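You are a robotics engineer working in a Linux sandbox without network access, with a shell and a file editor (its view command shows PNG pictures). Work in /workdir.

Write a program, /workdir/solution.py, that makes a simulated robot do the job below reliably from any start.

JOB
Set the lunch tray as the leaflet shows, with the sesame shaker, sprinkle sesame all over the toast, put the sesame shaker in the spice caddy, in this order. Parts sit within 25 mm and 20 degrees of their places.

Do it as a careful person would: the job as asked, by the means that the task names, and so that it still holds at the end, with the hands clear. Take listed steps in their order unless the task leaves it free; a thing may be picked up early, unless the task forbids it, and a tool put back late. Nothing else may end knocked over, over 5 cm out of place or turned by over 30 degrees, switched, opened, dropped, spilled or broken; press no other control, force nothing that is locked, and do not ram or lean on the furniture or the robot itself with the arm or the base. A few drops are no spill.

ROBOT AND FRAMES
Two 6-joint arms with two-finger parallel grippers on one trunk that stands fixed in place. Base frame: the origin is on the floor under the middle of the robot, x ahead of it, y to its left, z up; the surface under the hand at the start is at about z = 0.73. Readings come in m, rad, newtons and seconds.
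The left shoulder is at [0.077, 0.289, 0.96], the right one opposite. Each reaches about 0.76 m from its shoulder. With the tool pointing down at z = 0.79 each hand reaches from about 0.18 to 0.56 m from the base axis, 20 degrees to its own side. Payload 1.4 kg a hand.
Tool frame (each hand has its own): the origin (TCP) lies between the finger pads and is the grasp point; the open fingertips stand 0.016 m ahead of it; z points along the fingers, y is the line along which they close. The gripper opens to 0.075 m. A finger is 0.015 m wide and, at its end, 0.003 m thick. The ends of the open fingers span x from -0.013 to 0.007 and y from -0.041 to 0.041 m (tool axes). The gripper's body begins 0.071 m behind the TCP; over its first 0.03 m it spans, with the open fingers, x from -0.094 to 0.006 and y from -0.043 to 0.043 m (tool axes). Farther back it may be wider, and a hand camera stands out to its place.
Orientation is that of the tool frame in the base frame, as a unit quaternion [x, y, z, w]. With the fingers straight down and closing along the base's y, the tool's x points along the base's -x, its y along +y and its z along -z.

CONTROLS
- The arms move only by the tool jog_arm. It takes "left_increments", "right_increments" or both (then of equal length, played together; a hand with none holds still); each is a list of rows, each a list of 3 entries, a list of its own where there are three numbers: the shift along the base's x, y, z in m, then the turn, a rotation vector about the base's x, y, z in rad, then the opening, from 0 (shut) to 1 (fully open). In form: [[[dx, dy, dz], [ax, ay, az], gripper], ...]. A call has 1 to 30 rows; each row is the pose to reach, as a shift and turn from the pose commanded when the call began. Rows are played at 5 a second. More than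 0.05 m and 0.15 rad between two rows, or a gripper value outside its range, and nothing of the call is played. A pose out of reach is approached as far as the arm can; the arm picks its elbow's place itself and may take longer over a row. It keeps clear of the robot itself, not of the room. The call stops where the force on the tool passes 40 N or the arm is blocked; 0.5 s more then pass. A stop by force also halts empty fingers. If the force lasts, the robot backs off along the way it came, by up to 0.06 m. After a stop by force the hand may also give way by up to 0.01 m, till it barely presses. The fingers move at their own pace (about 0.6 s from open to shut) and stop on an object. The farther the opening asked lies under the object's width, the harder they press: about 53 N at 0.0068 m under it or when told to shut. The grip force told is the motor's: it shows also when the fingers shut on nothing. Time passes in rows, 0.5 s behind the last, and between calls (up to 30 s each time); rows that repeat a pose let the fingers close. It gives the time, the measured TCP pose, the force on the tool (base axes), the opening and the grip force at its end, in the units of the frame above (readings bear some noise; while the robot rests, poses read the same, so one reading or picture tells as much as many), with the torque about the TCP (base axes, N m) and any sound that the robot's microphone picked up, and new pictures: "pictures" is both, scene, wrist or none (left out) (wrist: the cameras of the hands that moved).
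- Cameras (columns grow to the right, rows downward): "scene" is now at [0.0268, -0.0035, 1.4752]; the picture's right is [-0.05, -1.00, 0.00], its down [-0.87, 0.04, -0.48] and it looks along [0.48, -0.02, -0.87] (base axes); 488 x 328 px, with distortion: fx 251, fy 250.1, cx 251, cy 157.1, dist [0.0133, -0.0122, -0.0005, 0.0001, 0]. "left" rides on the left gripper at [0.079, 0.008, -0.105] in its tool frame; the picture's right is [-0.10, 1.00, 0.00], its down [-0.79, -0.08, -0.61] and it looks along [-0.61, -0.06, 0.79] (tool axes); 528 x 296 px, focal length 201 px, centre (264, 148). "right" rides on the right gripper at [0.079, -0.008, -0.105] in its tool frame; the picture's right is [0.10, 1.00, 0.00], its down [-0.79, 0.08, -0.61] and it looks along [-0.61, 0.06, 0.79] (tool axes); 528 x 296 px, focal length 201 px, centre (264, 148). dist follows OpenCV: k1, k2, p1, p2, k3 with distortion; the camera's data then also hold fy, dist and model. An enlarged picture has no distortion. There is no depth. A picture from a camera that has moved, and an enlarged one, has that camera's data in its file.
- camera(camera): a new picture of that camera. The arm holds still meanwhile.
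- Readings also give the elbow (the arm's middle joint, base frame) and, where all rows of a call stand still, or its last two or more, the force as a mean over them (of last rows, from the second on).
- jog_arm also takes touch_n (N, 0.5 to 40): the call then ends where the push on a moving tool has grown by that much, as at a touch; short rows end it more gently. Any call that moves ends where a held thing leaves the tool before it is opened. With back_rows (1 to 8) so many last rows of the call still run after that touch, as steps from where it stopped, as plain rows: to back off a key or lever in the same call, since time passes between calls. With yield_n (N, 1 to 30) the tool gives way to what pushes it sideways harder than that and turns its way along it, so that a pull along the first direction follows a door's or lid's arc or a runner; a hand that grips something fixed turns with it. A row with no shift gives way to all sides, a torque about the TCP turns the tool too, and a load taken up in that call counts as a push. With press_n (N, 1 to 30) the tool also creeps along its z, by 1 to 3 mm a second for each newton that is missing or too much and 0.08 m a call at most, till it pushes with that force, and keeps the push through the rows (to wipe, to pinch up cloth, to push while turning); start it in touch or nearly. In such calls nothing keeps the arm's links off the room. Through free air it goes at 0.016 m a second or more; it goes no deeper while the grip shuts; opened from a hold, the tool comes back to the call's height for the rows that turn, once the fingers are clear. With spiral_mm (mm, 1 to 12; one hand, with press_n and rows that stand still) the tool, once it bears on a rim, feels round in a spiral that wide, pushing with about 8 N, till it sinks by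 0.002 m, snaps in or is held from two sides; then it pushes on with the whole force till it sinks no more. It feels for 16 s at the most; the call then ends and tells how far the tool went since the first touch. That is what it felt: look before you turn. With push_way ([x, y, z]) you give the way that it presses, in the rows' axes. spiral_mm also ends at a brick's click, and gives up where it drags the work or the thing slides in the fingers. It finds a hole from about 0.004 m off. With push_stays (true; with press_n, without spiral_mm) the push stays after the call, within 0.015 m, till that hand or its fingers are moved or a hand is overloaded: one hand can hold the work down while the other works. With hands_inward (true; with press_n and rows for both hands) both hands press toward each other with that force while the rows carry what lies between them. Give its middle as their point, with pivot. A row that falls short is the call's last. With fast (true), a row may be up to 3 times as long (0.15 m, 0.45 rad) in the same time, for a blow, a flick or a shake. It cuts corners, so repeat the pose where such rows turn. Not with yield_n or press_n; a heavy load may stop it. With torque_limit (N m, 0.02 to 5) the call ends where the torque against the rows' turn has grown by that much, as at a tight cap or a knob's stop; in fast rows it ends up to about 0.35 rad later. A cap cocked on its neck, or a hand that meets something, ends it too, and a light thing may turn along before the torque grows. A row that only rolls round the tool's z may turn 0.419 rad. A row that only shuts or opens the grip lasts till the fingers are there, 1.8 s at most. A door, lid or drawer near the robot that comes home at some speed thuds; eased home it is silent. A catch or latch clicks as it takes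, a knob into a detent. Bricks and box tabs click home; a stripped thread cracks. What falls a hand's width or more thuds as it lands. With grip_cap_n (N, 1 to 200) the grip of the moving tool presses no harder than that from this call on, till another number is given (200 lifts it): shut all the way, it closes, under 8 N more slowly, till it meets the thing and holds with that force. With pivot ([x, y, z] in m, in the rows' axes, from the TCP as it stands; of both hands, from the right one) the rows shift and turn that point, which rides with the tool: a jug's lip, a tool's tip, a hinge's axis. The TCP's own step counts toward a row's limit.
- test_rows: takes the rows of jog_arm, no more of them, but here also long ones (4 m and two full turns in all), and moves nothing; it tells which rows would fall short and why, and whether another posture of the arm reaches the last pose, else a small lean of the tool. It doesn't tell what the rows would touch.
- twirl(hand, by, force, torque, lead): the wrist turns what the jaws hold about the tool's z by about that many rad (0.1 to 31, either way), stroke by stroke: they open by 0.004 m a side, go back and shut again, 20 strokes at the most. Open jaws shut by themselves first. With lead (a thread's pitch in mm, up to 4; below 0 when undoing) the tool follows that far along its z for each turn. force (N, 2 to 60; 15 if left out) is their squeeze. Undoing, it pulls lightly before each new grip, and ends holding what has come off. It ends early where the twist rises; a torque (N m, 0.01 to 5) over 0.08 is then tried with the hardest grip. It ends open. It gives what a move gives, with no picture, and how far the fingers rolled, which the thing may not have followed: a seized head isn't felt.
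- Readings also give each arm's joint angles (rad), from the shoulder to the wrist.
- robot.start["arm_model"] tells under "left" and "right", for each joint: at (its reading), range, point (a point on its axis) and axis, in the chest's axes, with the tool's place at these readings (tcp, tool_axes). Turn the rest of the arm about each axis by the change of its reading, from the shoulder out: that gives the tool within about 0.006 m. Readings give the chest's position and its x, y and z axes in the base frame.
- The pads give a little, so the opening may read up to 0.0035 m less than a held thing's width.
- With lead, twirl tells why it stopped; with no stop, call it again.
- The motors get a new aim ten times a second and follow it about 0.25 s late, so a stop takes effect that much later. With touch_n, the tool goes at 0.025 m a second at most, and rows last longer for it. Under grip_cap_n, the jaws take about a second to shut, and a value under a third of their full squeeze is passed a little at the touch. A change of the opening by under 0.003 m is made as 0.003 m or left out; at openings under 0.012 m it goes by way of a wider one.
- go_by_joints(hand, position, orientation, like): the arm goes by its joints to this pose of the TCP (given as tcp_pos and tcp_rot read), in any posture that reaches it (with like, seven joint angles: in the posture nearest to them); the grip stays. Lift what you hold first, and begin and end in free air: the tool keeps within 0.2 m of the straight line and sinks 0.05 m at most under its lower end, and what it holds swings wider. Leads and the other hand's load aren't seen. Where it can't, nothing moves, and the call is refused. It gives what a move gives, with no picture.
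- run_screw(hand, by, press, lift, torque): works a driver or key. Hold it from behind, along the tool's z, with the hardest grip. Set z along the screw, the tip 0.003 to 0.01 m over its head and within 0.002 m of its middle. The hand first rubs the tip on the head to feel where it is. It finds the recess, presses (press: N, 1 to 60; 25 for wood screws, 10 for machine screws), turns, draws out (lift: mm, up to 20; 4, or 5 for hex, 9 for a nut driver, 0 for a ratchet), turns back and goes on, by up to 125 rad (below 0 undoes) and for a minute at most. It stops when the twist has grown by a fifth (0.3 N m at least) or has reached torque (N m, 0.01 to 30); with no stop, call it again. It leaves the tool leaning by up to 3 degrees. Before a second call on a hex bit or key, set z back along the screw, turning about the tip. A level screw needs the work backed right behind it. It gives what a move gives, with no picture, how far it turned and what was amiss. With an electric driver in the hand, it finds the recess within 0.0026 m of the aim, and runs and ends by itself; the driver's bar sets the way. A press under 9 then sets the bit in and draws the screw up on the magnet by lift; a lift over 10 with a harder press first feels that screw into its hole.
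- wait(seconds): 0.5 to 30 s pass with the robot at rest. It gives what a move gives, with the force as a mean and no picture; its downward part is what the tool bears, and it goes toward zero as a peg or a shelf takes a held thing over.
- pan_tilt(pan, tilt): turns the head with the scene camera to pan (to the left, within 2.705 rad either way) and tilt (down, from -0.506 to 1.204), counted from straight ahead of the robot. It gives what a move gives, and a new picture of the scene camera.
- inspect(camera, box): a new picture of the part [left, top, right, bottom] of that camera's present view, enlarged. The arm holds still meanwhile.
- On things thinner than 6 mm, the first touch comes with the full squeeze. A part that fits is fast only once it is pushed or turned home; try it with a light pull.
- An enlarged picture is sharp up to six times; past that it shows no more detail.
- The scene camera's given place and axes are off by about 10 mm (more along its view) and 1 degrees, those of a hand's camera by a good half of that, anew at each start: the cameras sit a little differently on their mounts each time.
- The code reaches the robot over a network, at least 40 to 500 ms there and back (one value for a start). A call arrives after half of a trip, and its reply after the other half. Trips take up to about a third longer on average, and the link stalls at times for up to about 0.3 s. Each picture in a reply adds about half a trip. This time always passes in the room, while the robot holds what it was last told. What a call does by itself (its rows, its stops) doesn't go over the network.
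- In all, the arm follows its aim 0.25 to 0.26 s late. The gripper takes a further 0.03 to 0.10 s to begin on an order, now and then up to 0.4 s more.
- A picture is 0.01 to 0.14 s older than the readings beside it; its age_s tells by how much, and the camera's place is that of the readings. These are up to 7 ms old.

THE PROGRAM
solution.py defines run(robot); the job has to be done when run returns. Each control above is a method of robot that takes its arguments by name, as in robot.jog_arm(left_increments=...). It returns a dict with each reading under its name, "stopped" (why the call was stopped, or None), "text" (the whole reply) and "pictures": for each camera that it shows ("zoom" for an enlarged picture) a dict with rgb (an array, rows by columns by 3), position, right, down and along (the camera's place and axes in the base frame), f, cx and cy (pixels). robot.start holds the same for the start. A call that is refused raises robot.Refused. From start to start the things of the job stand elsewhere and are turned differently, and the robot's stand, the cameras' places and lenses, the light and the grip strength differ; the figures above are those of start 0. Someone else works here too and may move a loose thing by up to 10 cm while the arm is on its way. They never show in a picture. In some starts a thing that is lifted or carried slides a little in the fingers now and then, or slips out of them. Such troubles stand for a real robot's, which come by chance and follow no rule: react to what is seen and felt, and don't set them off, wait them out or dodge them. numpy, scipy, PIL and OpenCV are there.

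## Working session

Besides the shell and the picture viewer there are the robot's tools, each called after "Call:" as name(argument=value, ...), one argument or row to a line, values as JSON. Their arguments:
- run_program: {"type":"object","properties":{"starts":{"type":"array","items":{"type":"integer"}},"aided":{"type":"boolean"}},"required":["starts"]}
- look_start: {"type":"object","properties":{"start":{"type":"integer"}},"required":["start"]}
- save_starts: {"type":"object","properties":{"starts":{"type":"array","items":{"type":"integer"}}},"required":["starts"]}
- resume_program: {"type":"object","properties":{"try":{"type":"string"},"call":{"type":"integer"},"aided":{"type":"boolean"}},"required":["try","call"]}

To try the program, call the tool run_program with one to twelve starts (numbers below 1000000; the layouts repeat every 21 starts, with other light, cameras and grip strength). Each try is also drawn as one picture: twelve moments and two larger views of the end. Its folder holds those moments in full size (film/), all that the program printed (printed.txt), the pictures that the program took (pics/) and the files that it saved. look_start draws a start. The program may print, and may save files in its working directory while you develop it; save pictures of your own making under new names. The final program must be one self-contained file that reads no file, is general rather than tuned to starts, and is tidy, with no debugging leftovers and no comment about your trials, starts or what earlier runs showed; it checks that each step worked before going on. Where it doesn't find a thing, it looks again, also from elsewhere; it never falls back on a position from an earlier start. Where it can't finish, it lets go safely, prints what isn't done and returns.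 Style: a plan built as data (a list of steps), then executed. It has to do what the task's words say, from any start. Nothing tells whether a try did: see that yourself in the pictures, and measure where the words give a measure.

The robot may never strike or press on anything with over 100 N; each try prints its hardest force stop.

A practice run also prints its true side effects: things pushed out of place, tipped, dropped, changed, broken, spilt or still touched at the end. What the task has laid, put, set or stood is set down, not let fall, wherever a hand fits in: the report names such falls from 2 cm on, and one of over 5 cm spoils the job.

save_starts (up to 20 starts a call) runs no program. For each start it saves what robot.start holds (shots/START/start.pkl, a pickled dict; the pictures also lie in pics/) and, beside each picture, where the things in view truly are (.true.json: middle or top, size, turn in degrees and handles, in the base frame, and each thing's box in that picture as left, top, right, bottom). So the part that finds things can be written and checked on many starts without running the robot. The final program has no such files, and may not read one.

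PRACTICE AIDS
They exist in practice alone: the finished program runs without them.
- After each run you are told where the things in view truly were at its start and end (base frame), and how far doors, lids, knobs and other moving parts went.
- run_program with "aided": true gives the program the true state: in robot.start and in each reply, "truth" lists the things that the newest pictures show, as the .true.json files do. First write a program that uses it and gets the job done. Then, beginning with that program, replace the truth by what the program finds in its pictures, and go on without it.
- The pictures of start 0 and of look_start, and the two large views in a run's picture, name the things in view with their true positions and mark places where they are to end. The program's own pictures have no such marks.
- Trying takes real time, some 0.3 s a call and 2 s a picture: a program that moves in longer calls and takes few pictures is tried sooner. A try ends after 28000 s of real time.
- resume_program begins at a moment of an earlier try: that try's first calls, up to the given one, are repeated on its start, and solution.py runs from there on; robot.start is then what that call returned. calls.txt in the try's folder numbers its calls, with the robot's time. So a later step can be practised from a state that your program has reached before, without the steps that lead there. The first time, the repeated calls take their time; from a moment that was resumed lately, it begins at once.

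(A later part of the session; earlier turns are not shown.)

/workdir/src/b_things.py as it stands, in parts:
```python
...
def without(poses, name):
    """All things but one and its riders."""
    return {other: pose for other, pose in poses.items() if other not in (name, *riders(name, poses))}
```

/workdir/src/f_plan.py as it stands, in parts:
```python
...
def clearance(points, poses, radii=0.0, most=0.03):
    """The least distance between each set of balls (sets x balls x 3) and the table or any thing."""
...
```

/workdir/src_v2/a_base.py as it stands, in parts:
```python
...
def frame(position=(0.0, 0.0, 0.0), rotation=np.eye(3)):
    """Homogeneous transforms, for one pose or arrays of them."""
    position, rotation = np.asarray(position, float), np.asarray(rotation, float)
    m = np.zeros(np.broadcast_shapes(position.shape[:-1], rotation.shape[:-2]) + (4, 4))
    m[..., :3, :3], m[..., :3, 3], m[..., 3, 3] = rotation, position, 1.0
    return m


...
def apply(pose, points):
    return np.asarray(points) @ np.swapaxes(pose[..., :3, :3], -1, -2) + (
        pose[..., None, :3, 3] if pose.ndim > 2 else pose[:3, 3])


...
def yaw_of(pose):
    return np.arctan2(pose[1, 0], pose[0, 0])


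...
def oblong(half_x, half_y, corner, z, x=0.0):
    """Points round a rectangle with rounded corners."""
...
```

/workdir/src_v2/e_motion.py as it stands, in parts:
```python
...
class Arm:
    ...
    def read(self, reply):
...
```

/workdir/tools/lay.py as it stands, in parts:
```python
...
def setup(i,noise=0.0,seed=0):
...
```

```bash
cd /workdir && cat src/e_motion.py src/g_world.py
```

```text
# ---------------------------------------------------------------- one arm

BACKLASH = np.array([0.0007, 0.0035, 0.002, 0.012, 0.009, 0.010])
FLEX = np.array([0.0, 0.0, 0.0, 0.14, 0.21, 0.0])
# What may be wrong with the readings: the arm's stand, the tool, each joint's zero, each joint's passing play.
ERROR_SPREAD = np.array([0.015, 0.015, 0.012, 0.012, 0.012, 0.02] + [0.002] * 3 + [0.007] * 3
                        + [0.002, 0.002, 0.004, 0.04, 0.025, 0.035] + [0.002, 0.002, 0.001, 0.004, 0.004, 0.006])
STAND, TOOL, ZERO, PLAY = (slice(k, k + 6) for k in range(0, 24, 6))
SPARE = 0.05


def joint_line(*stops):
    """Closely spaced joint angles from stop to stop."""
    parts = [np.linspace(a, b, int(abs(b - a).max() / 0.04) + 2) for a, b in zip(stops, stops[1:])]
    return np.vstack(parts)


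class Arm:
    """Moves one arm in the frame of the scene camera, and learns from the hand's camera where it truly is."""

    def __init__(self, robot, hand):
        self.robot, self.hand = robot, hand
        self.errors, self.covariance = np.zeros(24), np.diag(ERROR_SPREAD ** 2)
        self.slack, self.opening = np.zeros(6), OPENING
        self.gains, self.calibrated = np.ones(3), False
        self.held = self.grip = None
        self.q = np.zeros(6)
        self.read(robot.start)
        self.lens = View(robot.start["pictures"][hand])
        self.mount = inverse(chain(hand, self.q)[0]) @ self.lens.given

    def read(self, reply):
        q = np.delete(reply[self.hand + "_joint angles"], 2)
        keep = np.ones(24)
        keep[PLAY] = np.exp(-np.linalg.norm(q - self.q) / 1.0)
        self.errors = self.errors * keep
        self.covariance = self.covariance * np.outer(keep, keep) + np.diag((1 - keep ** 2) * ERROR_SPREAD ** 2)
        self.q, self.width, self.squeeze = q, reply[self.hand + "_width"], reply[self.hand + "_grip_force"]
        return reply

    def feels(self, name, least=0.0):
        """Whether the fingers press on something as wide as the named thing."""
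        width = HOLDS[name].width
        return self.squeeze >= least and max(width - 0.007, 0.4 * width) < self.width < width + 0.006

    def model(self, q, errors):
        """The true stand, joint offsets and tool offset under these errors."""
        tool, points, axes = chain(self.hand, q)
        lever = (points[..., 4, :] + tool[..., :3, 3])[..., None, :] / 2 - points
        offsets = errors[ZERO] + errors[PLAY] + FLEX * np.sum(np.cross(lever, -UP) * axes, -1)
        base = frame(shoulder(self.hand))
        return nudged(base, errors[STAND]) @ inverse(base), offsets, nudged(frame(), errors[TOOL])

    def tool_at(self, q, errors=None):
        stand, offsets, tip = self.model(q, self.errors if errors is None else errors)
        return stand @ chain(self.hand, q + offsets)[0] @ tip

    @property
    def tool(self):
        return self.tool_at(self.q)

    def joints(self, tools):
        """The joint readings that bring the tool to these true poses, and the room left to the limits."""
        stand, _, tip = self.model(self.q, self.errors)
        q, room = joints_for(self.hand, inverse(stand) @ tools @ inverse(tip))
        q = q - self.model(q, self.errors)[1]
        return q, np.minimum(room, np.minimum(q - JOINT_LOW, JOINT_HIGH - q).min(-1))

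    def links(self, q):
        """The true tool poses, and the points and axes of the joints."""
        stand, offsets, tip = self.model(q, self.errors)
        tools, points, axes = chain(self.hand, q + offsets)
        return stand @ tools @ tip, apply(stand, points), axes

    def camera(self):
        """Where the hand's camera should be, that pose's covariance, and how it changes with the errors."""
        pose = self.tool @ self.mount
        slopes = np.array([gap(pose, self.tool_at(self.q, self.errors + 1e-4 * e) @ self.mount) / 1e-4
                           for e in np.eye(24)]).T
        return pose, slopes @ self.covariance @ slopes.T, slopes

    def learn(self, found, information):
        """Takes in the camera's pose that a picture gave, fitted with camera() as its prior."""
        expected, spread, slopes = self.camera()
        gain = self.covariance @ slopes.T @ np.linalg.inv(spread)
        left = np.linalg.inv(np.linalg.inv(spread) + information)
        self.errors = self.errors + gain @ gap(expected, found)
        self.covariance = self.covariance - gain @ (spread - left) @ gain.T

    def play(self, joints, rests=2, **options):
        """One call through these joint angles, with the joints' backlash taken up."""
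        start, last, rows = chain(self.hand, self.q + BACKLASH * self.slack)[0], self.q, []
        for q in joints:
            self.slack, last = np.clip(self.slack + (q - last) / 0.003, -1, 1), q
            step = gap(start, chain(self.hand, q + BACKLASH * self.slack)[0])
            rows.append([step[:3].tolist(), step[3:].tolist(), self.opening / OPENING])
        try:
            reply = self.read(self.robot.jog_arm(**{self.hand + "_increments": rows + rows[-1:] * rests}, **options))
        except self.robot.Refused as refusal:
            raise Trouble(f"a move was refused: {refusal}")
        if self.held and not self.feels(self.held, 0.4 * bool(reply["stopped"])):
            name, self.held = self.held, None
            raise Trouble(f"the {name} slipped out of the fingers")
        if "out of reach" in reply["text"] or reply["stopped"] and "grip_cap_n" not in options:
            raise Trouble(f"the {self.hand} arm was stopped: {reply['stopped'] or 'out of reach'}")
        return reply

    def follow(self, path, speed=0.04):
        """Along closely spaced joint angles, setting off and stopping gently; speed is in metres per row."""
        path = np.vstack([self.q, path])
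        tools = chain(self.hand, path)[0]
        steps = np.maximum(np.linalg.norm(np.diff(tools[:, :3, 3], axis=0), axis=1),
                           0.35 * np.linalg.norm(rotvec(tools[1:, :3, :3] @ inverse(tools[:-1])[:, :3, :3]), axis=1))
        along = np.r_[0, np.cumsum(steps + 1e-9)]
        calls = int(along[-1] / (17 * speed)) + 1
        share = np.linspace(0, 1, int(1.5 * along[-1] / calls / speed) + 3)[1:]
        for k in range(calls):
            stations = (k + share ** 2 * (3 - 2 * share)) * along[-1] / calls
            self.play(np.transpose([np.interp(stations, along, q) for q in path.T]), rests=2 * (k == calls - 1))

    def reach(self, tool, speed=0.015, within=0.0015):
        """Straight to a true pose nearby, going after what is left of the way."""
        q, room = self.joints(tool)
        if room < 0:
            raise Trouble("a pose is out of reach")
        for _ in range(3):
            self.follow(joint_line(self.q, q), speed)
            if np.linalg.norm(gap(self.tool, tool) * [1, 1, 1, 0.08, 0.08, 0.04]) < within:
                break

    def creep(self, point, *shifts):
        """Takes a point that rides on the hand through small shifts. The wrist, which has much play, stays as it is."""
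        _, points, axes = self.links(self.q)
        steps = np.array(shifts) @ np.linalg.inv(np.cross(axes[:3], point - points[:3]))
        self.follow(self.q + np.pad(steps, ((0, 0), (0, 3))), 0.004)

    def fingers(self, opening, force=200):
        self.opening = float(np.clip(opening, 0, OPENING))
        self.play([self.q], rests=1 if opening else 7, grip_cap_n=force)

    def box_round(self, point, width):
        """The part of the hand's picture, that many pixels wide, that shows a point."""
        self.lens.pose = self.tool @ self.mount
        half = self.lens.size * width / self.lens.size[0] / 2
        middle = np.clip(self.lens.project(point), half, self.lens.size - half)
        return np.r_[middle - half, middle + half].astype(int).tolist()

    def view(self, box=None):
        """What the hand's camera sees, all of it or enlarged, with the hand itself blocked out."""
        reply = self.robot.inspect(camera=self.hand, box=box) if box else self.robot.camera(camera=self.hand)
        view = View(reply["pictures"]["zoom" if box else self.hand], self.gains, self.mount)
        margin = int(view.f / 70) + 1
        for side, k in product((-1, 1), range(len(FINGER) - 1)):
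            view.block(finger_corners(self.width, side)[4 * k:4 * k + 8], margin)
        view.block(BODY_CORNERS, margin)
        view.pose = self.tool @ self.mount
        return view


# ---------------------------------------------------------------- knowing where things are

HEAD = (-0.08, 1.0)
TABLE_LOW, TABLE_HIGH = np.array([0.15, -0.74]), np.array([0.88, 0.62])
SEARCH_ORDER = ("tray", "leaflet", "plate", "toast", "bowl", "milk", "jelly", "mandarin", "salad", "spoon", "straw",
                "shaker", "caddy")
STANDS = {"spoon": ("rest", 0.012), "straw": ("holder", 0.005)}
LOOKOUTS = ((0.40, 0.35), (0.40, 0.05), (0.52, 0.30))
ROBOT_POINTS = grid(np.linspace(-0.1, 0.16, 6), np.linspace(-0.44, 0.44, 30), [0.03, 0.128])


class World:
    """The poses of the things, kept up to date from the scene camera and the hands' cameras."""

    def __init__(self, robot):
        self.robot = robot
        self.arms = [Arm(robot, hand) for hand in SIDE]
        self.poses = {"robot": frame([0, 0, TABLE])}
        self.missing, self.taken = set(SEARCH_ORDER), set()
        self.eye = self.gains = self.boxes = self.lens = None
        self.plain, self.sprinkled = None, False

    def shaped(self):
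        """The things whose outlines can be fitted."""
        unfit = ("leaflet", "toast", *riders("milk", self.poses)) if "straw" not in [arm.held for arm in self.arms] else (
            "leaflet", "toast")
        return {name: pose for name, pose in self.poses.items() if name in SHAPES and name not in unfit}

    def put(self, name, pose):
        """Records a thing's pose, and that of what rides on it or holds it."""
        for rider in riders(name, self.poses):
            self.poses[rider] = pose @ inverse(self.poses[name]) @ self.poses[rider]
        if name in STANDS and name not in self.taken:
            self.poses[STANDS[name][0]] = pose
        self.poses[name] = pose

    def scene_view(self):
        """The table in one sharp picture, with the robot blocked out."""
        if self.boxes is None:
            whole = self.lens = View(self.robot.pan_tilt(pan=HEAD[0], tilt=HEAD[1])["pictures"]["scene"])
            width, height = (whole.size * 0.35).astype(int)
            top = int(np.clip(whole.project([0.93, 0, TABLE])[1], 0, whole.size[1] - 2 * height))
            self.boxes = [[int(u), v, int(u + width), int(v + height)] for v in (top, int(top + height - 4))
                          for u in np.linspace(0, whole.size[0] - width, 3)]
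        picture = stitch([self.robot.inspect(camera="scene", box=box)["pictures"]["zoom"] for box in self.boxes])
        if self.gains is None:
            self.gains = white_balance(picture)
        view = View(picture, self.gains, self.eye)
        view.blocked = cv2.dilate((picture["rgb"].max(2) == 0).astype(np.float32), np.ones((5, 5)))
        view.block(apply(self.poses["robot"], ROBOT_POINTS), 10)
        cube = grid([-0.05, 0.05], [-0.05, 0.05], [-0.05, 0.05])
        for arm in self.arms:
            tool, joints, _ = arm.links(arm.q)
            stations = np.vstack([joints[1:5], tool[:3, 3]])
            for a, b in zip(stations, stations[1:]):
                view.block(np.vstack([a + cube, b + cube]))
        return view

    def find(self, view, name):
        """A thing's pose in a view, sought where it was and then on the whole table; None if it isn't there."""
        if name == "straw" and "straw" in self.taken and "milk" in self.poses and sticks_out(view, self.poses["milk"]):
            return shifted(self.poses["milk"], SEAT * UP)
        regions = [(TABLE_LOW, TABLE_HIGH)]
        if name == "toast":
            regions = [self.poses["plate"][:2, 3] + [[-0.015], [0.015]]] if "plate" in self.poses else []
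        elif name in self.poses:
            regions.insert(0, self.poses[name][:2, 3] + [[-0.14], [0.14]])
        lift = STANDS[name][1] if name in STANDS and name not in self.taken else 0.0
        yaws = np.arange(-2.2, -0.9, 0.025) if name == "leaflet" else None
        for low, high in regions:
            score, pose = detect(view, name, low, high, TABLE + lift, yaws)
            if score > SHAPES[name].needs:
                if name not in ("tray", "caddy", "leaflet"):
                    pose[2, 3] = floor_under(pose[:3, 3], self.poses) + lift
                if name == "tray":
                    facing = yaw_of(self.poses[name]) if name in self.poses else np.radians(-125)
                    pose[:3, :3] = about(2, facing + wrap(yaw_of(pose) - facing, np.pi))
                return pose
        return None

    def scan(self, view, names, camera=None):
        """Finds the named things in a view and fits them to their outlines."""
        blocked, found = view.blocked, []
        for name in SEARCH_ORDER:
            pose = self.find(view, name) if name in names else None
            if pose is not None:
                self.put(name, pose)
                found.append(name)
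            if (pose is not None or name not in names and name in self.poses) and name not in ("tray", "plate", "shaker"):
                body = "plate" if name == "toast" else name
                view.block(apply(self.poses[body], SHAPES[body].points), 0)
        view.blocked = blocked
        spreads = {name: looseness(0.008, 0, 0, 0.1 * bool(SHAPES[name].period)) for name in found if name in self.shaped()}
        if spreads:
            poses, _, _ = fit(view, self.shaped(), spreads, camera)
            for name in spreads:
                self.put(name, poses[name])
        gone = {name for name in names if name not in self.poses or self.in_sight(view, name)}
        self.missing = (self.missing | gone) - set(found)

    def in_sight(self, view, name):
        """Whether most of a thing would be in a view if it were still where it was."""
        return sample(view.blocked, view.project(apply(self.poses[name], SHAPES[name].points)), 1.0).mean() < 0.25

    def survey(self):
        """Parks the empty hands and finds everything anew."""
        for arm in self.arms:
            if not arm.held:
                self.park(arm)
        view = self.scene_view()
        if self.eye is None:
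            self.scan(view, SEARCH_ORDER, (view.given, looseness(0.001, 0.015, 0.02, 0.001)))
            self.eye = self.lens.pose = view.pose
        self.scan(view, [name for name in SEARCH_ORDER if name not in [arm.held for arm in self.arms]])

    def require(self, name):
        """Makes sure that a thing has been found, with the hands' cameras if the scene camera doesn't show it."""
        for (x, y), arm in product(LOOKOUTS, self.arms[::-1]):
            if name in self.missing and not arm.held and "tray" in self.poses:
                if not arm.calibrated:
                    self.calibrate(arm)
                goal = arm.joints(frame([x, y * SIDE[arm.hand], 0.96], about(1, -0.5) @ DOWN))[0]
                arm.follow(joint_line(*route(arm, goal, self.poses, arm.width)))
                self.look(arm)
                self.scan(self.hand_view(arm), [name])
                self.park(arm)
        if name in self.missing:
            raise Trouble(f"the {name} isn't found")

    def seed_counts(self):
        """How many seeds lie round each of the toast's spots."""
        toast, cell = self.poses["toast"], 0.0006
        middle = self.lens.project(toast[:3, 3] + 0.02 * UP)
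        box = np.r_[middle - [51, 34], middle + [51, 34]].astype(int).tolist()
        view = View(self.robot.inspect(camera="scene", box=box)["pictures"]["zoom"], self.gains, self.eye)
        corner = toast[:2, 3] - 0.1
        seeds = specks(view.plan_view(view.rgb, toast[2, 3] + 0.02, corner, (334, 334), cell)) * cell + corner
        counts = np.sum(np.linalg.norm(seeds[:, None] - apply(toast, TOAST_SPOTS)[:, :2], axis=2) < 0.016, 0)
        if self.plain is None:
            self.plain = counts
        return counts - self.plain

    def park(self, arm):
        goal = joints_for(arm.hand, frame([0.10, 0.62 * SIDE[arm.hand], 0.94], about(2, 1.45 * SIDE[arm.hand]) @ DOWN))[0]
        if abs(goal - arm.q).max() > 0.15:
            arm.follow(joint_line(*route(arm, goal, self.poses, arm.width)))

    def hand_view(self, arm, box=None):
        view = arm.view(box)
        view.block(apply(self.poses["robot"], ROBOT_POINTS), 4)
        return view

    def look(self, arm, target=None):
        """Fits the hand's camera and the things that it sees to each other; tells how well each was seen."""
        view = self.hand_view(arm)
        expected, spread, _ = arm.camera()
        if arm.held:
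            self.put(arm.held, arm.tool @ inverse(arm.grip))
        poses = self.shaped()
        spreads = {name: looseness(0.005 if name in (target, "caddy") else 0.002, 0.0005, 0.003,
                                   0.03 * bool(SHAPES[name].period))
                   for name in poses if name != arm.held and name not in self.missing}
        spreads["tray"] = looseness(0.001, 0.0005, 0.002, 0.005)
        doubt = np.sqrt(np.trace(spread[3:, 3:]))
        if doubt > 0.02:
            align(view, {name: poses[name] for name in spreads}, min(2.5 * doubt, 0.16))
        poses, seen, information = fit(view, poses, spreads, (expected, spread))
        if target in seen and seen[target][1] > 10 and seen[target][0] < (0.15 if arm.held else 0.3):
            raise Trouble(f"the {target} isn't where it was")
        arm.learn(view.pose, information)
        for name in spreads:
            if seen[name][0] > 0.5:
                self.put(name, poses[name])
        if arm.held:
            seen[arm.held] = self.feel(arm, view)
        return seen

    def feel(self, arm, view):
        """Fits the held thing's pose in the hand."""
        name, pose = arm.held, arm.tool @ inverse(arm.grip)
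        lever = arm.tool[:3, 3] - pose[:3, 3]
        spread = looseness(0.003, 0.002, HOLDS[name].sag, 0.05 * bool(SHAPES[name].period or HOLDS[name].flare), lever)
        poses, seen, _ = fit(view, {name: pose}, {name: spread}, reaches=(12, 8, 5, 3, 2, 2))
        if seen[name][0] > 0.4:
            arm.grip = inverse(poses[name]) @ arm.tool
        self.put(name, arm.tool @ inverse(arm.grip))
        return seen[name]

    def calibrate(self, arm):
        """Finds the camera's place on the hand from the fingertips, then the arm's errors from views of the tray."""
        side, middle = SIDE[arm.hand], self.poses["tray"][:3, 3]
        spot = np.array([np.clip(middle[0] - 0.03, 0.29, 0.42), middle[1] + 0.05 * side, 0.90])
        arm.opening, mount = OPENING, None
        for roll, tilt in ((0.0, 0.0), (-0.9, -0.25), (0.6, -0.3)):
            goal = arm.joints(frame(spot, about(2, side * roll) @ about(1, tilt) @ DOWN))[0]
            arm.follow(joint_line(*route(arm, goal, self.poses, OPENING)))
            if mount is None:
                reply = self.robot.inspect(camera=arm.hand, box=[158, 60, 370, 179])
                arm.gains = white_balance(reply["pictures"]["zoom"])
                mount = fit_mount(View(reply["pictures"]["zoom"], arm.gains), chain(arm.hand, arm.q)[0], arm.width)
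                arm.mount = arm.mount if mount is None else mount
            self.look(arm)
        arm.calibrated = True
        self.poses["robot"] = arm.model(arm.q, arm.errors)[0] @ frame([0, 0, TABLE])
```

```bash
cd /workdir && cat dev/log.py tools/build.sh tools/lay.py tools/plan.py tools/sum.sh tools/dv.py dev/t_resume.py
```

```text
# ---- dev logging (not part of the final program)
import pickle,sys,traceback,time
NAMES={'tray':'lunch tray','plate':'toast plate','bowl':'goulash bowl','salad':'sprout salad dish','milk':'small milk pack','mandarin':'mandarin','jelly':'grape jelly cup','spoon':'school spoon','straw':'drinking straw','shaker':'sesame shaker','caddy':'caddy','toast':'honey toast'}
np.set_printoptions(precision=1,suppress=True,linewidth=200)
LOG=open('log.txt','w'); STATE={'n':0,'truth':{},'pic':0,'clock':0}
def log(*a): print('[%d]'%STATE['n'],*a,file=LOG,flush=True)
def _tr(r):
    for t in r.get('truth',None) or []:
        old=STATE['truth'].get(t['name']); STATE['truth'][t['name']]=t
        if old and t['name']!='honey toast' and NAMES.get(STATE.get('last'))!=t['name']:
            a,b=(np.array(x.get('centre',x.get('top'))) for x in (old,t))
            if np.linalg.norm(a-b)>0.005: log('  MOVED',t['name'],a*1000,'->',b*1000,'tilt',t.get('tilt'),'yaw',old.get('yaw'),t.get('yaw'))
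class Spy:
    def __init__(s,robot):
        s.r=robot; s.start=robot.start; s.Refused=robot.Refused; _tr(robot.start)
        if not all(h in s.start.get('pictures',{}) for h in SIDE):
            rs={h:robot.camera(camera=h) for h in SIDE}; s.start={**s.start,**rs['left'],'pictures':{h:rs[h]['pictures'][h] for h in SIDE}}
    def __getattr__(s,k):
        f=getattr(s.r,k)
        def g(**kw):
            r=f(**kw); STATE['n']+=1; STATE['reply']=r; _tr(r)
            for h in SIDE:
                if h+'_force' in r: STATE[h]=np.array(r[h+'_force'])
            extra=[l for l in r.get('text','').split('\n') if not l.startswith(('left_','right_','clock','chest','head','left joints','right joints'))]
            if k not in('inspect','camera','pan_tilt','test_rows') and (extra or r.get('stopped')): log('  !',k,r.get('stopped'),' | '.join(extra)[:300])
            return r
        return g
def truth_of(n):
    t=STATE['truth'].get(NAMES.get(n))
    return '' if not t else 'TRUE %s z0 %s tilt %s yaw %s'%(t.get('centre',t.get('top')),t.get('foot_top_z',[0])[0],t.get('tilt'),t.get('yaw'))
def overlay(view,poses,tag):
    im=np.clip(view.rgb,0,255).astype(np.uint8); im[view.blocked>0]=im[view.blocked>0]//4*3
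    for name,col,pts,nrm in visible_edges(view,poses,list(poses)):
        for u in view.project(pts): cv2.circle(im,tuple(np.round(u*16).astype(int)),12,(0,255,255),-1,cv2.LINE_AA,4)
    cv2.putText(im,'%d %s'%(STATE['n'],tag),(4,28),0,0.45,(255,0,255),1,cv2.LINE_AA)
    cv2.imwrite('v%03d.jpg'%STATE['n'],im[...,::-1],[1,88])
def wrap_after(owner,name,after,before=None):
    f=getattr(owner,name) if not isinstance(owner,dict) else owner[name]
    def g(*a,**k):
        if before: before(*a,**k)
        out=f(*a,**k)
        if after: after(out,*a,**k)
        return out
    if isinstance(owner,dict): owner[name]=g
    else: setattr(owner,name,g)
G=globals()
def _ti(self,*a): Exception.__init__(self,*a); log('TROUBLE',*a)
Trouble.__init__=_ti
def _hv(out,w,arm,box=None): STATE['view']=out; STATE['before']=arm.tool; STATE['fits']=[]
wrap_after(World,'hand_view',_hv)
def _fit(out,*a,**k): STATE.setdefault('fits',[]).append(out)
wrap_after(G,'fit',_fit)
_look0=World.look
def _look(w,arm,target=None):
    try: return _look0(w,arm,target)
    finally:
        d=gap(STATE['before'],arm.tool)*1000; n=arm.held or target; s=''; seen={}
        for f in STATE['fits']: seen.update(f[1])
        if n in w.poses: s='%s pos %s tilt %.1f %s'%(n,w.poses[n][:3,3]*1000,np.degrees(tilt_of(w.poses[n])),truth_of(n))
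        log('look',arm.hand[0],target,'d',d.round().astype(int),' '.join('%s %.2f/%d'%(k[:3],*v) for k,v in seen.items() if v[1]),'|',s)
        overlay(STATE['view'],w.shaped(),str(n))
World.look=_look
def _se(out,w,arm):
    m=STATE['fits'][-1][0]['milk']; st=arm.tool@inverse(arm.grip); v=STATE['view']
    cv2.imwrite('e%03d.png'%STATE['n'],cv2.getRectSubPix(np.clip(v.rgb,0,255).astype(np.uint8),(140,140),tuple(v.project(apply(m,[0,0,MILK_TOP]))))[...,::-1])
    t=STATE['truth'].get(NAMES['straw'])
    log('end',out[0]*1000,'read z %.1f seen z %.1f'%((st-w.poses['milk'])[2,3]*1000-72,(st-m)[2,3]*1000-72),'F',STATE[arm.hand],t and 'true z %.0f tilt %s'%(t['foot_top_z'][0]*1000-806,t['tilt']))
wrap_after(G,'straw_end',_se)
wrap_after(G,'enter_hole',lambda out,*a: log('ENTER',out))
wrap_after(G,'sticks_out',lambda out,*a: log('sticks_out',out))
def _scan(out,w,view,names,camera=None):
    pickle.dump(dict(jpg=cv2.imencode('.jpg',np.clip(view.rgb,0,255).astype(np.uint8),[1,97])[1],blocked=np.packbits(view.blocked>0),pose=view.pose,f=view.f,centre=view.centre,poses=dict(w.poses),truth=dict(STATE['truth']),missing=set(w.missing)),open('s%03d.pkl'%STATE['n'],'wb'))
    log('scan missing',w.missing or '',' '.join('%s%.2f'%(k[:3],v) for k,v in STATE.pop('sc',{}).items())); overlay(view,{k:v for k,v in w.poses.items() if k in SHAPES},'scan')
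wrap_after(World,'scan',_scan)
def _det(out,view,name,*a,**k): STATE.setdefault('sc',{})[name]=out[0]
wrap_after(G,'detect',_det)
def _reach(out,arm,tool,*a,**k):
    e=gap(arm.tool,tool)*1000
    if np.linalg.norm(e[:3])>2.5 or abs(STATE[arm.hand]).max()>7: log('  reach err',e,'F',STATE[arm.hand])
wrap_after(Arm,'reach',_reach)
def _fing(out,arm,opening,force=200):
  if not 0.005<opening<0.011 or arm.squeeze>0.3: log('  fingers %.3f'%opening,'width %.4f'%arm.width,'grip',STATE['reply'][arm.hand+'_grip_force'],'F',STATE[arm.hand])
wrap_after(Arm,'fingers',_fing)
def _mount(out,view,tool,width): log('mount',None if out is None else gap(inverse(tool)@view.given,out)*1000)
wrap_after(G,'fit_mount',_mount)
def _take(w,arm,name,grip): STATE['last']=None; log('TAKE',name,arm.hand,'tilt %.0f'%(180-np.degrees(tilt_of(grip))),'at',grip[:3,3]*1000,'cpu %.0f'%time.process_time())
wrap_after(G,'take',None,_take)
def _hov(w,arm,*a,**k): STATE['last']=arm.held
wrap_after(G,'hover',None,_hov)
wrap_after(G,'choose_relay',lambda out,*a,**k: log('RELAY',None if out is None else out[:3,3]*1000))
wrap_after(G,'carry_route',lambda out,*a,**k: STATE.__setitem__('way',out))
wrap_after(G,'travel',lambda out,w,arm,g: out and log('  travel heights',(STATE['way'][2]-TABLE)*1000,'cost %.2f'%STATE['way'][0]))
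def _specks(out,plan):
    im=np.clip(plan,0,255).astype(np.uint8); raw=im.copy()
    for u in out: im[u[1],u[0]]=(0,255,255)
    cv2.imwrite('t%03d.png'%STATE['n'],np.hstack([raw,im])[...,::-1]); STATE['specks']=out
wrap_after(G,'specks',_specks)
def _bare(out,w):
    t=w.poses['toast']; s=STATE['specks']*0.0006+t[:2,3]-0.1; s=s[np.linalg.norm(s-w.poses['plate'][:2,3],axis=1)<0.083]
    on=(abs((s-t[:2,3])@t[:2,:2])<[0.058,0.052]).all(1); old=STATE.get('seeds'); STATE['seeds']=s; txt=''
    if old is not None and len(s) and len(old) and 'dose' in STATE:
        new=s[np.linalg.norm(s[:,None]-old,axis=2).min(1)>0.0012]; way,spot=STATE['dose']
        if len(new)>25: txt='new %d off %s'%(len(new),((np.median(new,0)-apply(t,TOAST_SPOTS[spot]*INWARD)[:2])@about(2,way[0])[:2,:2]*1000).round())
    log('seeds',out,'n',len(s),'on',on.sum(),txt)
wrap_after(World,'seed_counts',_bare)
def _cl(out,*a): STATE['cl']=out
wrap_after(G,'cleared',_cl)
def _dose(out,w,arm,way,spot,tip,shakes):
    STATE['dose']=(way,spot); log('  dose spot',spot,'tip %.1f'%np.degrees(tip),'way',np.degrees(way),'mouth %.0f'%((apply(STATE['cl'][-1],MOUTH)[2]-w.poses['toast'][2,3]-0.02)*1000))
wrap_after(G,'dose',_dose)
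_run0=run
def run(robot):
    try: _run0(Spy(robot))
    except Exception: print(traceback.format_exc()[-600:])
    log('END cpu %.0f'%time.process_time())
    T=STATE['truth']
    if 'lunch tray' in T:
        t=T['lunch tray']; y=np.radians(t['yaw']); y=np.radians(-125)+wrap(y+np.radians(125),np.pi); tr=frame(t['centre'],about(2,y))
        log('FINAL',' '.join('%s%s'%(s.thing[:3],((apply(inverse(tr),T[NAMES[s.thing]]['centre'])-s.place)[:2]*1000).round().astype(int)) for s in PLAN if s.anchor=='tray'))
#!/bin/bash
# usage: build.sh [extra dev file ...]  -> solution.py
cd /workdir; cat src/*.py "$@" > solution.py; python3 -m py_compile solution.py && wc -l solution.py
exec(open('/workdir/tools/dv.py').read())
import json
class R: pass
def layout(i):
    T={}
    for k in (i,105+i,126+i):
      for f in glob.glob(f'/workdir/shots/{k}/pics/*.true.json'):
        j=json.load(open(f)); j=j if isinstance(j,list) else j.get('things',j)
        for t in j: T[t['name']]=t
    if i<10: T.update(pickle.load(open(f'/workdir/runs/007_start{i}/survey.pkl','rb'))['T'])
    return T
def setup(i,noise=0.0,seed=0):
    T=layout(i); P=true_poses(T); r=R(); r.start=pickle.load(open(f'/workdir/shots/{i}/start.pkl','rb'))
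    arms=[Arm(r,h) for h in SIDE]; rng=np.random.default_rng(seed)
    for a in arms: a.errors=noise*rng.normal(size=24)*np.r_[[0.0057]*3,[0.009]*3,ERROR_SPREAD[6:18],np.zeros(6)]
    y=yaw_of(P['tray']); y=y if abs(wrap(y+np.radians(125)))<np.pi/2 else y+np.pi
    P['tray']=frame(P['tray'][:3,3],about(2,y)); P['robot']=frame([0,0,TABLE])
    P['toast']=P['plate']@frame(rotation=about(2,np.pi/2))
    P['rest']=P['spoon']; P['holder']=P['straw']
    if 'caddy' not in P: P['caddy']=frame([0.55,0.40,TABLE],about(2,-np.pi/2))
    if 'shaker' not in P: P['shaker']=shifted(P['caddy'],[0,-0.12,0])
    P['caddy'][2,3]=TABLE
    t=T.get('school lunch leaflet')
    P['leaflet']=frame([t['centre'][0]-0.095,t['centre'][1],TABLE],about(2,np.radians(t['yaw']))) if t else pickle.load(open('/workdir/dev/leaflets.pkl','rb'))[i]
    return P,arms
def laid(P):
    P=dict(P)
    for s in PLAN[:8]: P[s.thing]=P[s.anchor]@frame(s.place)
    P['toast']=P['plate']@frame(rotation=about(2,0.4))
    return P
exec(open('/workdir/tools/lay.py').read())
noise=float(os.environ.get('NOISE',0)); seed=int(os.environ.get('SEED',0)); only=os.environ.get('ONLY')
for i in map(int,sys.argv[1:]):
    P,arms=setup(i,noise,seed+i); s=''
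    for st in PLAN:
        n=st.thing; t0=time.time(); fur=None
        if st.act is sprinkle: continue
        goal=P[st.anchor]@frame(st.place)
        if n=='shaker': fur=lambda a,g: choose_pour(a,g,P)[0]
        if n=='straw': fur=sight_cost
        if not only or n in only:
            c=choose_grip(arms,n,P[n],goal,P,fur)
            if c is None:
                r=choose_relay(arms,n,goal,P,fur) if n!='straw' else None
                s+=' %s:%s'%(n[:3],'NONE' if r is None else 'REL(%.2f,%.2f)'%tuple(r[:2,3]))
            else: s+=' %s:%s%.1f/%d%s'%(n[:3],c.arm.hand[0],c.cost,180-np.degrees(tilt_of(c.grip)),'*' if np.linalg.norm(rotvec(c.cock[:3,:3]))>0.01 else '')
            if time.time()-t0>8: s+='[%ds]'%(time.time()-t0)
        if n=='plate': P['toast']=goal@frame(rotation=about(2,0.4*i))
        P[n]=goal
    print(i,s,flush=True)
#!/bin/bash
# summary of runs: tools/sum.sh 040
for d in /workdir/runs/$1_start*; do echo "== ${d##*/}"; grep -E "TROUBLE|RELAY|MOVED|FINAL|END|scan missing \{|  ! |ENTER" $d/log.txt | cut -c1-170 | awk '{k=$2 $3 $4 $5 $6 $7; if (c[k]++<2) print}' | head -${2:-14}; grep seeds $d/log.txt | tail -1 | cut -c1-90; echo "doses $(grep -c dose $d/log.txt) $(grep dose $d/log.txt | tail -1 | cut -c1-80)"; done
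import sys,glob,pickle,time
sys.path[:0]=['/workdir/tools']
from mos import mosaic
import os
for _f in sorted(glob.glob('/workdir/src/*.py')): exec(compile(open(_f).read(),_f,'exec'))
np.set_printoptions(precision=3,suppress=True,linewidth=170)
NAMES={'tray':'lunch tray','plate':'toast plate','bowl':'goulash bowl','salad':'sprout salad dish','milk':'small milk pack','mandarin':'mandarin','jelly':'grape jelly cup','spoon':'school spoon','straw':'drinking straw','shaker':'sesame shaker','caddy':'caddy'}
def true_poses(T):
    P={}
    for k,n in NAMES.items():
        if n in T:
            t=T[n]; c=t.get('centre',t.get('top')); z=t['foot_top_z'][0] if 'foot_top_z' in t else 0.73
            P[k]=frame([c[0],c[1],z],about(2,np.radians(t['yaw'])))
    return P
def draw(view,poses,scale=1):
    im=np.clip(view.rgb,0,255).astype(np.uint8); im[view.blocked>0]//=2
    im=cv2.resize(im,None,fx=scale,fy=scale,interpolation=cv2.INTER_CUBIC)
    for name,col,pts,nrm in visible_edges(view,poses,list(poses)):
        for u in view.project(pts): cv2.circle(im,tuple(np.round(((u+0.5)*scale-0.5)*16).astype(int)),16,(0,255,255),-1,cv2.LINE_AA,4)
    return im
def tool_of(r,h): return frame(r[h+'_tcp_pos'],Rotation.from_quat(r[h+'_tcp_rot']).as_matrix())
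def q_of(r,h): return np.delete(r[h+'_joint angles'],2)
def block_hand(v,mount,width):
    keep=v.pose; v.pose=mount
    for s in (-1,1):
        c=finger_corners(width,s)
        for k in range(3): v.block(c[4*k:4*k+8],3)
    v.block(BODY_CORNERS,3); v.pose=keep
def load_scan(f):
    d=pickle.load(open(f,'rb')); rgb=cv2.imdecode(d['jpg'],1); P=d['pose']
    v=View(dict(rgb=rgb,position=P[:3,3],right=P[:3,0],down=P[:3,1],along=P[:3,2],f=d['f'],cx=d['centre'][0]+0.5,cy=d['centre'][1]+0.5))
    v.blocked=np.unpackbits(d['blocked'])[:rgb.shape[0]*rgb.shape[1]].reshape(rgb.shape[:2]).astype(np.float32)
    return v,d
_wi=World.__init__
def _winit(self,robot):
    _wi(self,robot); self.taken={'straw','spoon'}
World.__init__=_winit
```

```bash
cd /workdir && for d in runs/039_start* runs/040_start* runs/030_start*; do echo $d; grep -E "dose|seeds" $d/log.txt | cut -c1-100 | head -14; done 2>/dev/null | head -70; ls runs | tail -30 | tr '\n' ' '
```

```text
runs/039_start0
[62] seeds [0 0 0 0 0 0 0 0 0] n 57 on 16 
[71]   dose spot 0 tip 122.0 way [225. 105.] mouth 62
[74] seeds [36  2  4  1  3  3  7 12  4] n 163 on 115 new 127 off [-6.  7.]
[83]   dose spot 1 tip 122.0 way [225. 105.] mouth 61
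[86] seeds [37 25  5  1  5  6  8 22  5] n 246 on 175 new 134 off [-22.  -1.]
[95]   dose spot 2 tip 122.1 way [225. 105.] mouth 63
[98] seeds [44 26  7  1  5  7 11 21  5] n 280 on 194 new 63 off [ 7. 20.]
[107]   dose spot 3 tip 123.7 way [225. 105.] mouth 66
[110] seeds [42 25  8 12  5  9 10 22 28] n 354 on 247 new 123 off [-31.   7.]
[119]   dose spot 4 tip 124.3 way [225. 105.] mouth 67
[122] seeds [41 24  8 12 14  8 15 19 29] n 399 on 255 new 105 off [-12. -22.]
[131]   dose spot 2 tip 126.1 way [225. 105.] mouth 71
[134] seeds [41 24 23 12 16  9 18 21 31] n 472 on 293 new 145 off [-3. 17.]
[143]   dose spot 5 tip 127.1 way [225. 105.] mouth 71
runs/040_start1
[341] seeds [0 0 0 0 0 0 0 0 0] n 88 on 12 
[352]   dose spot 1 tip 118.0 way [225.  15.] mouth 118
[357] seeds [1 3 1 0 0 0 0 0 4] n 111 on 26 new 33 off [-19.  24.]
[368]   dose spot 3 tip 119.7 way [225.  15.] mouth 126
[373] seeds [1 3 1 1 0 2 0 1 5] n 123 on 36 new 34 off [ 5. 32.]
[384]   dose spot 4 tip 121.7 way [225.  15.] mouth 82
[389] seeds [ 8  7  3  2 13  4 18  5  6] n 216 on 101 new 125 off [-2. -6.]
[400]   dose spot 3 tip 121.7 way [225.  15.] mouth 136
[405] seeds [12  8  3  8 11 11 20  9 12] n 274 on 138 new 110 off [6. 5.]
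[416]   dose spot 2 tip 122.2 way [225.  15.] mouth 66
[421] seeds [15  7 10  6 12 10 22  7 14] n 330 on 171 new 110 off [5. 6.]
[432]   dose spot 3 tip 123.9 way [225.  15.] mouth 146
[437] seeds [16  9 12 11 10 18 22 13 16] n 389 on 209 new 138 off [-2. 13.]
runs/040_start2
[404] seeds [0 0 0 0 0 0 0 0 0] n 72 on 3 
[515] seeds [0 0 0 0 0 0 0 0 0] n 50 on 4 
[525]   dose spot 1 tip 118.0 way [ 60. 255.] mouth 50
[529] seeds [ 0  0 31  0  0  0  0  0 10] n 162 on 74 new 161 off [74. 24.]
[979] seeds [ 0  0  0  0  0  0  0  0 -1] n 140 on 18 new 140 off [ 11. -24.]
[989]   dose spot 1 tip 118.0 way [75. 15.] mouth 58
[993] seeds [2 4 0 1 0 1 0 1 0] n 177 on 22 new 105 off [-1.  4.]
[1003]   dose spot 2 tip 119.7 way [75. 15.] mouth 58
[1007] seeds [ 3  5  3  1  0  2  0  2 12] n 216 on 50 new 74 off [-26.  -5.]
[1017]   dose spot 4 tip 120.7 way [75. 15.] mouth 60
[1021] seeds [11  7  4  1 25  4  9 32 12] n 323 on 154 new 150 off [-14.  -4.]
[1031]   dose spot 3 tip 120.7 way [75. 15.] mouth 62
[1035] seeds [13  7  4  8 25 11  8 31 25] n 363 on 187 new 84 off [11. -3.]
[1045]   dose spot 2 tip 121.3 way [75. 15.] mouth 59
runs/040_start3
[362] seeds [0 0 0 0 0 0 0 0 0] n 48 on 5 
[373] seeds [0 0 0 0 0 0 0 0 0] n 47 on 7 
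[384] seeds [0 0 0 0 0 0 0 0 0] n 52 on 4 
[395] seeds [0 0 0 0 0 0 0 0 0] n 46 on 4 
[406] seeds [0 0 0 0 0 0 0 0 0] n 55 on 4 
[417] seeds [0 0 0 0 0 0 0 0 0] n 48 on 7 
runs/040_start4
[530] seeds [0 0 0 0 0 0 0 0 0] n 42 on 1 
[539]   dose spot 1 tip 118.0 way [ 45. 330.] mouth 57
[542] seeds [ 6 14  0  2  0  5  0  4  4] n 90 on 47 new 61 off [-7.  2.]
[551]   dose spot 2 tip 118.0 way [ 45. 330.] mouth 59
[554] seeds [ 6 13  7  2  0  6  3  5  6] n 120 on 67 new 38 off [-2. -5.]
[563]   dose spot 4 tip 119.5 way [ 45. 330.] mouth 58
[566] seeds [10 14  7  2  7  5 27 14  6] n 203 on 129 new 103 off [-6. -6.]
[575]   dose spot 3 tip 119.5 way [ 45. 330.] mouth 60
[578] seeds [11 13  7  1  7  9 27 14  9] n 210 on 136 
[587]   dose spot 3 tip 121.4 way [ 45. 330.] mouth 63
[590] seeds [10 13  6  1  7  8 28 15  9] n 198 on 138 
[599]   dose spot 3 tip 123.4 way [ 45. 330.] mouth 67
[602] seeds [12 12  7  1  6  9 27 15  9] n 206 on 140 
[611]   dose spot 3 tip 125.4 way [ 45. 330.] mouth 70
runs/030_start0
runs/030_start1
025_start0 026_start0 027_start0 028_start0 029_start0 030_start0 030_start1 031_start1 032_start1 032_start2 032_start3 032_start4 033_start1 034_start1 034_start2 034_start3 034_start4 034_start7 034_start8 035_start0 036_start0 037_start0 038_start0 039_start0 040_start1 040_start2 040_start3 040_start4 041_start2 042_start0 
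```

```bash
cd /workdir && sed -n '/^\[530\]/,$p' runs/040_start4/log.txt | cut -c1-230 | grep -v "travel h" | head -60; ls runs/040_start4 | grep -vE "^[vste][0-9]" 
```

```text
[530] seeds [0 0 0 0 0 0 0 0 0] n 42 on 1 
[533] look l plate d [ 0  1  1  9 -2 -4] tra 0.73/30 pla 1.00/16 mil 0.80/20 jel 0.74/38 sal 1.00/31 cad 1.00/24 sha 0.47/19 | shaker pos [368.3  20.8 861. ] tilt 0.8 TRUE [0.599, 0.219, 0.773] z0 0.73 tilt 0 yaw 116.0
[539]   dose spot 1 tip 118.0 way [ 45. 330.] mouth 57
[542] seeds [ 6 14  0  2  0  5  0  4  4] n 90 on 47 new 61 off [-7.  2.]
[545] look l plate d [ 0  1  0  7  0 -2] tra 0.78/27 pla 1.00/16 mil 0.79/19 jel 0.74/38 sal 0.97/31 cad 1.00/24 sha 0.47/19 | shaker pos [368.6  23.2 860.8] tilt 0.6 TRUE [0.599, 0.219, 0.773] z0 0.73 tilt 0 yaw 116.0
[551]   dose spot 2 tip 118.0 way [ 45. 330.] mouth 59
[554] seeds [ 6 13  7  2  0  6  3  5  6] n 120 on 67 new 38 off [-2. -5.]
[557] look l plate d [ 0  1  1  4 -2 -1] tra 0.77/30 pla 1.00/14 mil 0.84/19 jel 0.76/38 sal 1.00/30 cad 1.00/24 sha 0.47/19 | shaker pos [369.9  21.7 862.3] tilt 0.6 TRUE [0.599, 0.219, 0.773] z0 0.73 tilt 0 yaw 116.0
[563]   dose spot 4 tip 119.5 way [ 45. 330.] mouth 58
[566] seeds [10 14  7  2  7  5 27 14  6] n 203 on 129 new 103 off [-6. -6.]
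[569] look l plate d [0 1 0 5 1 0] tra 0.72/18 pla 1.00/16 mil 0.84/19 jel 0.74/38 sal 0.97/30 cad 1.00/24 sha 0.63/19 | shaker pos [370.2  21.  861.1] tilt 0.4 TRUE [0.599, 0.219, 0.773] z0 0.73 tilt 0 yaw 116.0
[575]   dose spot 3 tip 119.5 way [ 45. 330.] mouth 60
[578] seeds [11 13  7  1  7  9 27 14  9] n 210 on 136 
[581] look l plate d [0 1 0 4 0 0] tra 0.62/29 pla 1.00/16 mil 0.79/19 jel 0.74/38 sal 0.97/30 cad 1.00/24 sha 0.58/19 | shaker pos [368.1  21.9 860.3] tilt 0.4 TRUE [0.599, 0.219, 0.773] z0 0.73 tilt 0 yaw 116.0
[587]   dose spot 3 tip 121.4 way [ 45. 330.] mouth 63
[590] seeds [10 13  6  1  7  8 28 15  9] n 198 on 138 
[593] look l plate d [ 0  0  0  3  1 -1] tra 0.78/32 pla 1.00/17 mil 0.80/20 jel 0.74/38 sal 1.00/31 cad 1.00/24 sha 0.79/19 | shaker pos [369.8  22.9 857.5] tilt 0.8 TRUE [0.599, 0.219, 0.773] z0 0.73 tilt 0 yaw 116.0
[599]   dose spot 3 tip 123.4 way [ 45. 330.] mouth 67
[602] seeds [12 12  7  1  6  9 27 15  9] n 206 on 140 
[605] look l plate d [0 0 0 2 0 0] tra 0.72/29 pla 1.00/17 mil 0.84/19 jel 0.74/38 sal 0.97/30 cad 1.00/24 sha 0.79/19 | shaker pos [370.1  21.1 857. ] tilt 0.2 TRUE [0.599, 0.219, 0.773] z0 0.73 tilt 0 yaw 116.0
[611]   dose spot 3 tip 125.4 way [ 45. 330.] mouth 70
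[614] seeds [13 14  7  8  7  8 30 16  9] n 233 on 160 new 44 off [2. 5.]
[617] look l plate d [ 0  0  0  0  0 -1] tra 0.75/32 pla 1.00/17 mil 0.84/19 jel 0.74/38 sal 0.97/31 cad 1.00/24 sha 0.79/19 | shaker pos [370.4  22.3 856.8] tilt 0.2 TRUE [0.599, 0.219, 0.773] z0 0.73 tilt 0 yaw 116.0
[623]   dose spot 2 tip 126.8 way [ 45. 330.] mouth 72
[626] seeds [15 13 11  9  7 10 34 16  9] n 252 on 174 new 51 off [9. 1.]
[629] look l plate d [ 0  0  0 -1 -1  1] tra 0.73/30 pla 1.00/19 mil 0.84/19 jel 0.73/37 sal 1.00/31 cad 1.00/24 sha 0.74/19 | shaker pos [368.1  21.1 858.5] tilt 0.2 TRUE [0.599, 0.219, 0.773] z0 0.73 tilt 0 yaw 116.0
[635]   dose spot 4 tip 128.3 way [ 45. 330.] mouth 72
[638] seeds [16 15 13  9 13 11 40 19  9] n 303 on 205 new 108 off [-8.  2.]
[641] look l plate d [0 1 0 4 2 0] tra 0.60/30 pla 1.00/19 mil 0.81/21 jel 0.68/37 sal 0.97/31 cad 1.00/24 sha 0.74/19 | shaker pos [368.4  22.4 858.4] tilt 0.8 TRUE [0.599, 0.219, 0.773] z0 0.73 tilt 0 yaw 116.0
[647]   dose spot 3 tip 129.3 way [ 45. 330.] mouth 75
[650] seeds [18 15 14 27 16 29 37 20 22] n 401 on 285 new 148 off [3. 6.]
[653] look l plate d [ 0  0  0  1  1 -1] tra 0.74/19 pla 1.00/17 mil 0.84/19 jel 0.74/38 sal 0.97/31 cad 1.00/24 sha 0.68/19 | shaker pos [368.8  20.7 860. ] tilt 0.3 TRUE [0.599, 0.219, 0.773] z0 0.73 tilt 0 yaw 116.0
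[659]   dose spot 2 tip 129.3 way [ 45. 330.] mouth 75
[662] seeds [25 15 17 26 15 25 37 18 23] n 408 on 297 new 61 off [15. -3.]
[665] look l plate d [ 0  0  0  2  2 -1] tra 0.63/30 pla 1.00/20 mil 0.85/20 jel 0.66/38 sal 0.97/31 cad 1.00/24 sha 0.68/19 | shaker pos [368.3  23.5 858.4] tilt 0.6 TRUE [0.599, 0.219, 0.773] z0 0.73 tilt 0 yaw 116.0
[671]   dose spot 1 tip 131.3 way [ 45. 330.] mouth 75
[674] seeds [27 22 16 25 17 40 40 26 24] n 445 on 340 new 119 off [-12.   3.]
[680] sticks_out True
[680] scan missing {'mandarin'} tra0.72 lea1.00 pla0.90 toa0.72 bow0.74 mil0.68 jel0.89 man0.01 sal0.91 spo1.00 cad0.84
[683] look l caddy d [ 0 -1 -4 -2  8  0] cad 0.62/60 sha 0.79/19 | shaker pos [629.8 347.8 761.5] tilt 0.3 TRUE [0.599, 0.219, 0.773] z0 0.73 tilt 0 yaw 116.0
[686] look l caddy d [ 0  0 -1 -1  2  0] cad 0.57/63 sha 0.74/19 | shaker pos [627.4 343.4 760.1] tilt 0.3 TRUE [0.599, 0.219, 0.773] z0 0.73 tilt 0 yaw 116.0
[689]   reach err [  1.8  -1.2   1.9  -1.2 -11.5   2.7] F [ 3.5 -1.4 -2.2]
[691]   fingers 0.051 width 0.0513 grip 0.0 F [-3.8  0.   1. ]
[700] sticks_out True
[700] scan missing {'mandarin'} tra0.74 lea1.00 pla0.92 toa0.72 bow0.75 mil0.67 jel0.91 man0.01 sal0.95 spo1.00 sha0.58 cad0.75
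[700] END cpu 37
[700] FINAL pla[ 3 -3] bow[-2 -1] sal[-1 -1] mil[-3  0] man[ 486 -347] jel[-3  2] spo[ 4 -3]
calls.txt
film
film.png
log.txt
pics
printed.txt
solution.py
```

```bash
cd /workdir && cat > /tmp/l5.py <<'E'
exec(open('/workdir/tools/lay.py').read())
for i in range(20):
    P,arms=setup(i)
    t=P['tray']; sp=t@frame([0.086,-0.107,0]); ends=apply(sp,[[-0.075,0,0],[0.075,0,0]])
    rim=apply(t,oblong(0.18,0.14,0.028,0.002))
    o=without(P,'tray'); o.pop('robot')
    free=[d for d in np.arange(0,0.08,0.005) if clearance((rim+[d,0,0])[None],o)[0]>=0.0019]
    print(i,'tray',t[:2,3],'yaw %.0f'%np.degrees(yaw_of(t)),'spoon',sp[:2,3],'ends x',ends[:,0],'rim minx %.3f'%rim[:,0].min(),'free to',free[-1] if free else None)
E
python3 /tmp/l5.py
```

```text
0 tray [ 0.417 -0.001] yaw -80 spoon [ 0.327 -0.104] ends x [0.314 0.34 ] rim minx 0.252 free to 0.05
1 tray [0.356 0.016] yaw -89 spoon [ 0.251 -0.072] ends x [0.249 0.252] rim minx 0.213 free to 0.075
2 tray [ 0.376 -0.103] yaw -92 spoon [ 0.266 -0.185] ends x [0.269 0.263] rim minx 0.231 free to 0.075
3 tray [0.423 0.075] yaw 175 spoon [0.347 0.189] ends x [0.421 0.272] rim minx 0.234 free to 0.07
4 tray [ 0.389 -0.055] yaw -88 spoon [ 0.285 -0.145] ends x [0.282 0.288] rim minx 0.244 free to 0.075
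5 tray [0.289 0.044] yaw -89 spoon [ 0.184 -0.044] ends x [0.182 0.185] rim minx 0.146 free to 0.035
6 tray [0.475 0.045] yaw -90 spoon [ 0.368 -0.041] ends x [0.368 0.368] rim minx 0.335 free to 0.03
7 tray [0.376 0.003] yaw -88 spoon [ 0.272 -0.087] ends x [0.269 0.275] rim minx 0.231 free to 0.075
8 tray [ 0.376 -0.029] yaw -90 spoon [ 0.269 -0.115] ends x [0.269 0.269] rim minx 0.236 free to 0.075
9 tray [ 0.355 -0.095] yaw -91 spoon [ 0.247 -0.179] ends x [0.248 0.245] rim minx 0.212 free to 0.02
10 tray [0.421 0.058] yaw -90 spoon [ 0.314 -0.028] ends x [0.314 0.314] rim minx 0.281 free to 0.03
11 tray [0.414 0.049] yaw 178 spoon [0.332 0.159] ends x [0.407 0.257] rim minx 0.230 free to 0.03
12 tray [ 0.479 -0.001] yaw -90 spoon [ 0.372 -0.087] ends x [0.372 0.372] rim minx 0.339 free to 0.03
13 tray [ 0.414 -0.006] yaw -83 spoon [ 0.318 -0.104] ends x [0.309 0.327] rim minx 0.257 free to 0.07
14 tray [ 0.428 -0.021] yaw 177 spoon [0.348 0.09 ] ends x [0.423 0.273] rim minx 0.242 free to 0.055
15 tray [ 0.422 -0.061] yaw -87 spoon [ 0.32  -0.152] ends x [0.316 0.324] rim minx 0.274 free to 0.07
16 tray [ 0.467 -0.063] yaw -91 spoon [ 0.359 -0.147] ends x [0.36  0.357] rim minx 0.324 free to 0.005
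17 tray [ 0.437 -0.002] yaw -93 spoon [ 0.326 -0.082] ends x [0.33  0.322] rim minx 0.289 free to 0.025
18 tray [0.44 0.08] yaw -91 spoon [ 0.332 -0.004] ends x [0.333 0.33 ] rim minx 0.297 free to 0.02
19 tray [ 0.343 -0.016] yaw -93 spoon [ 0.232 -0.096] ends x [0.236 0.228] rim minx 0.195 free to 0.07
```

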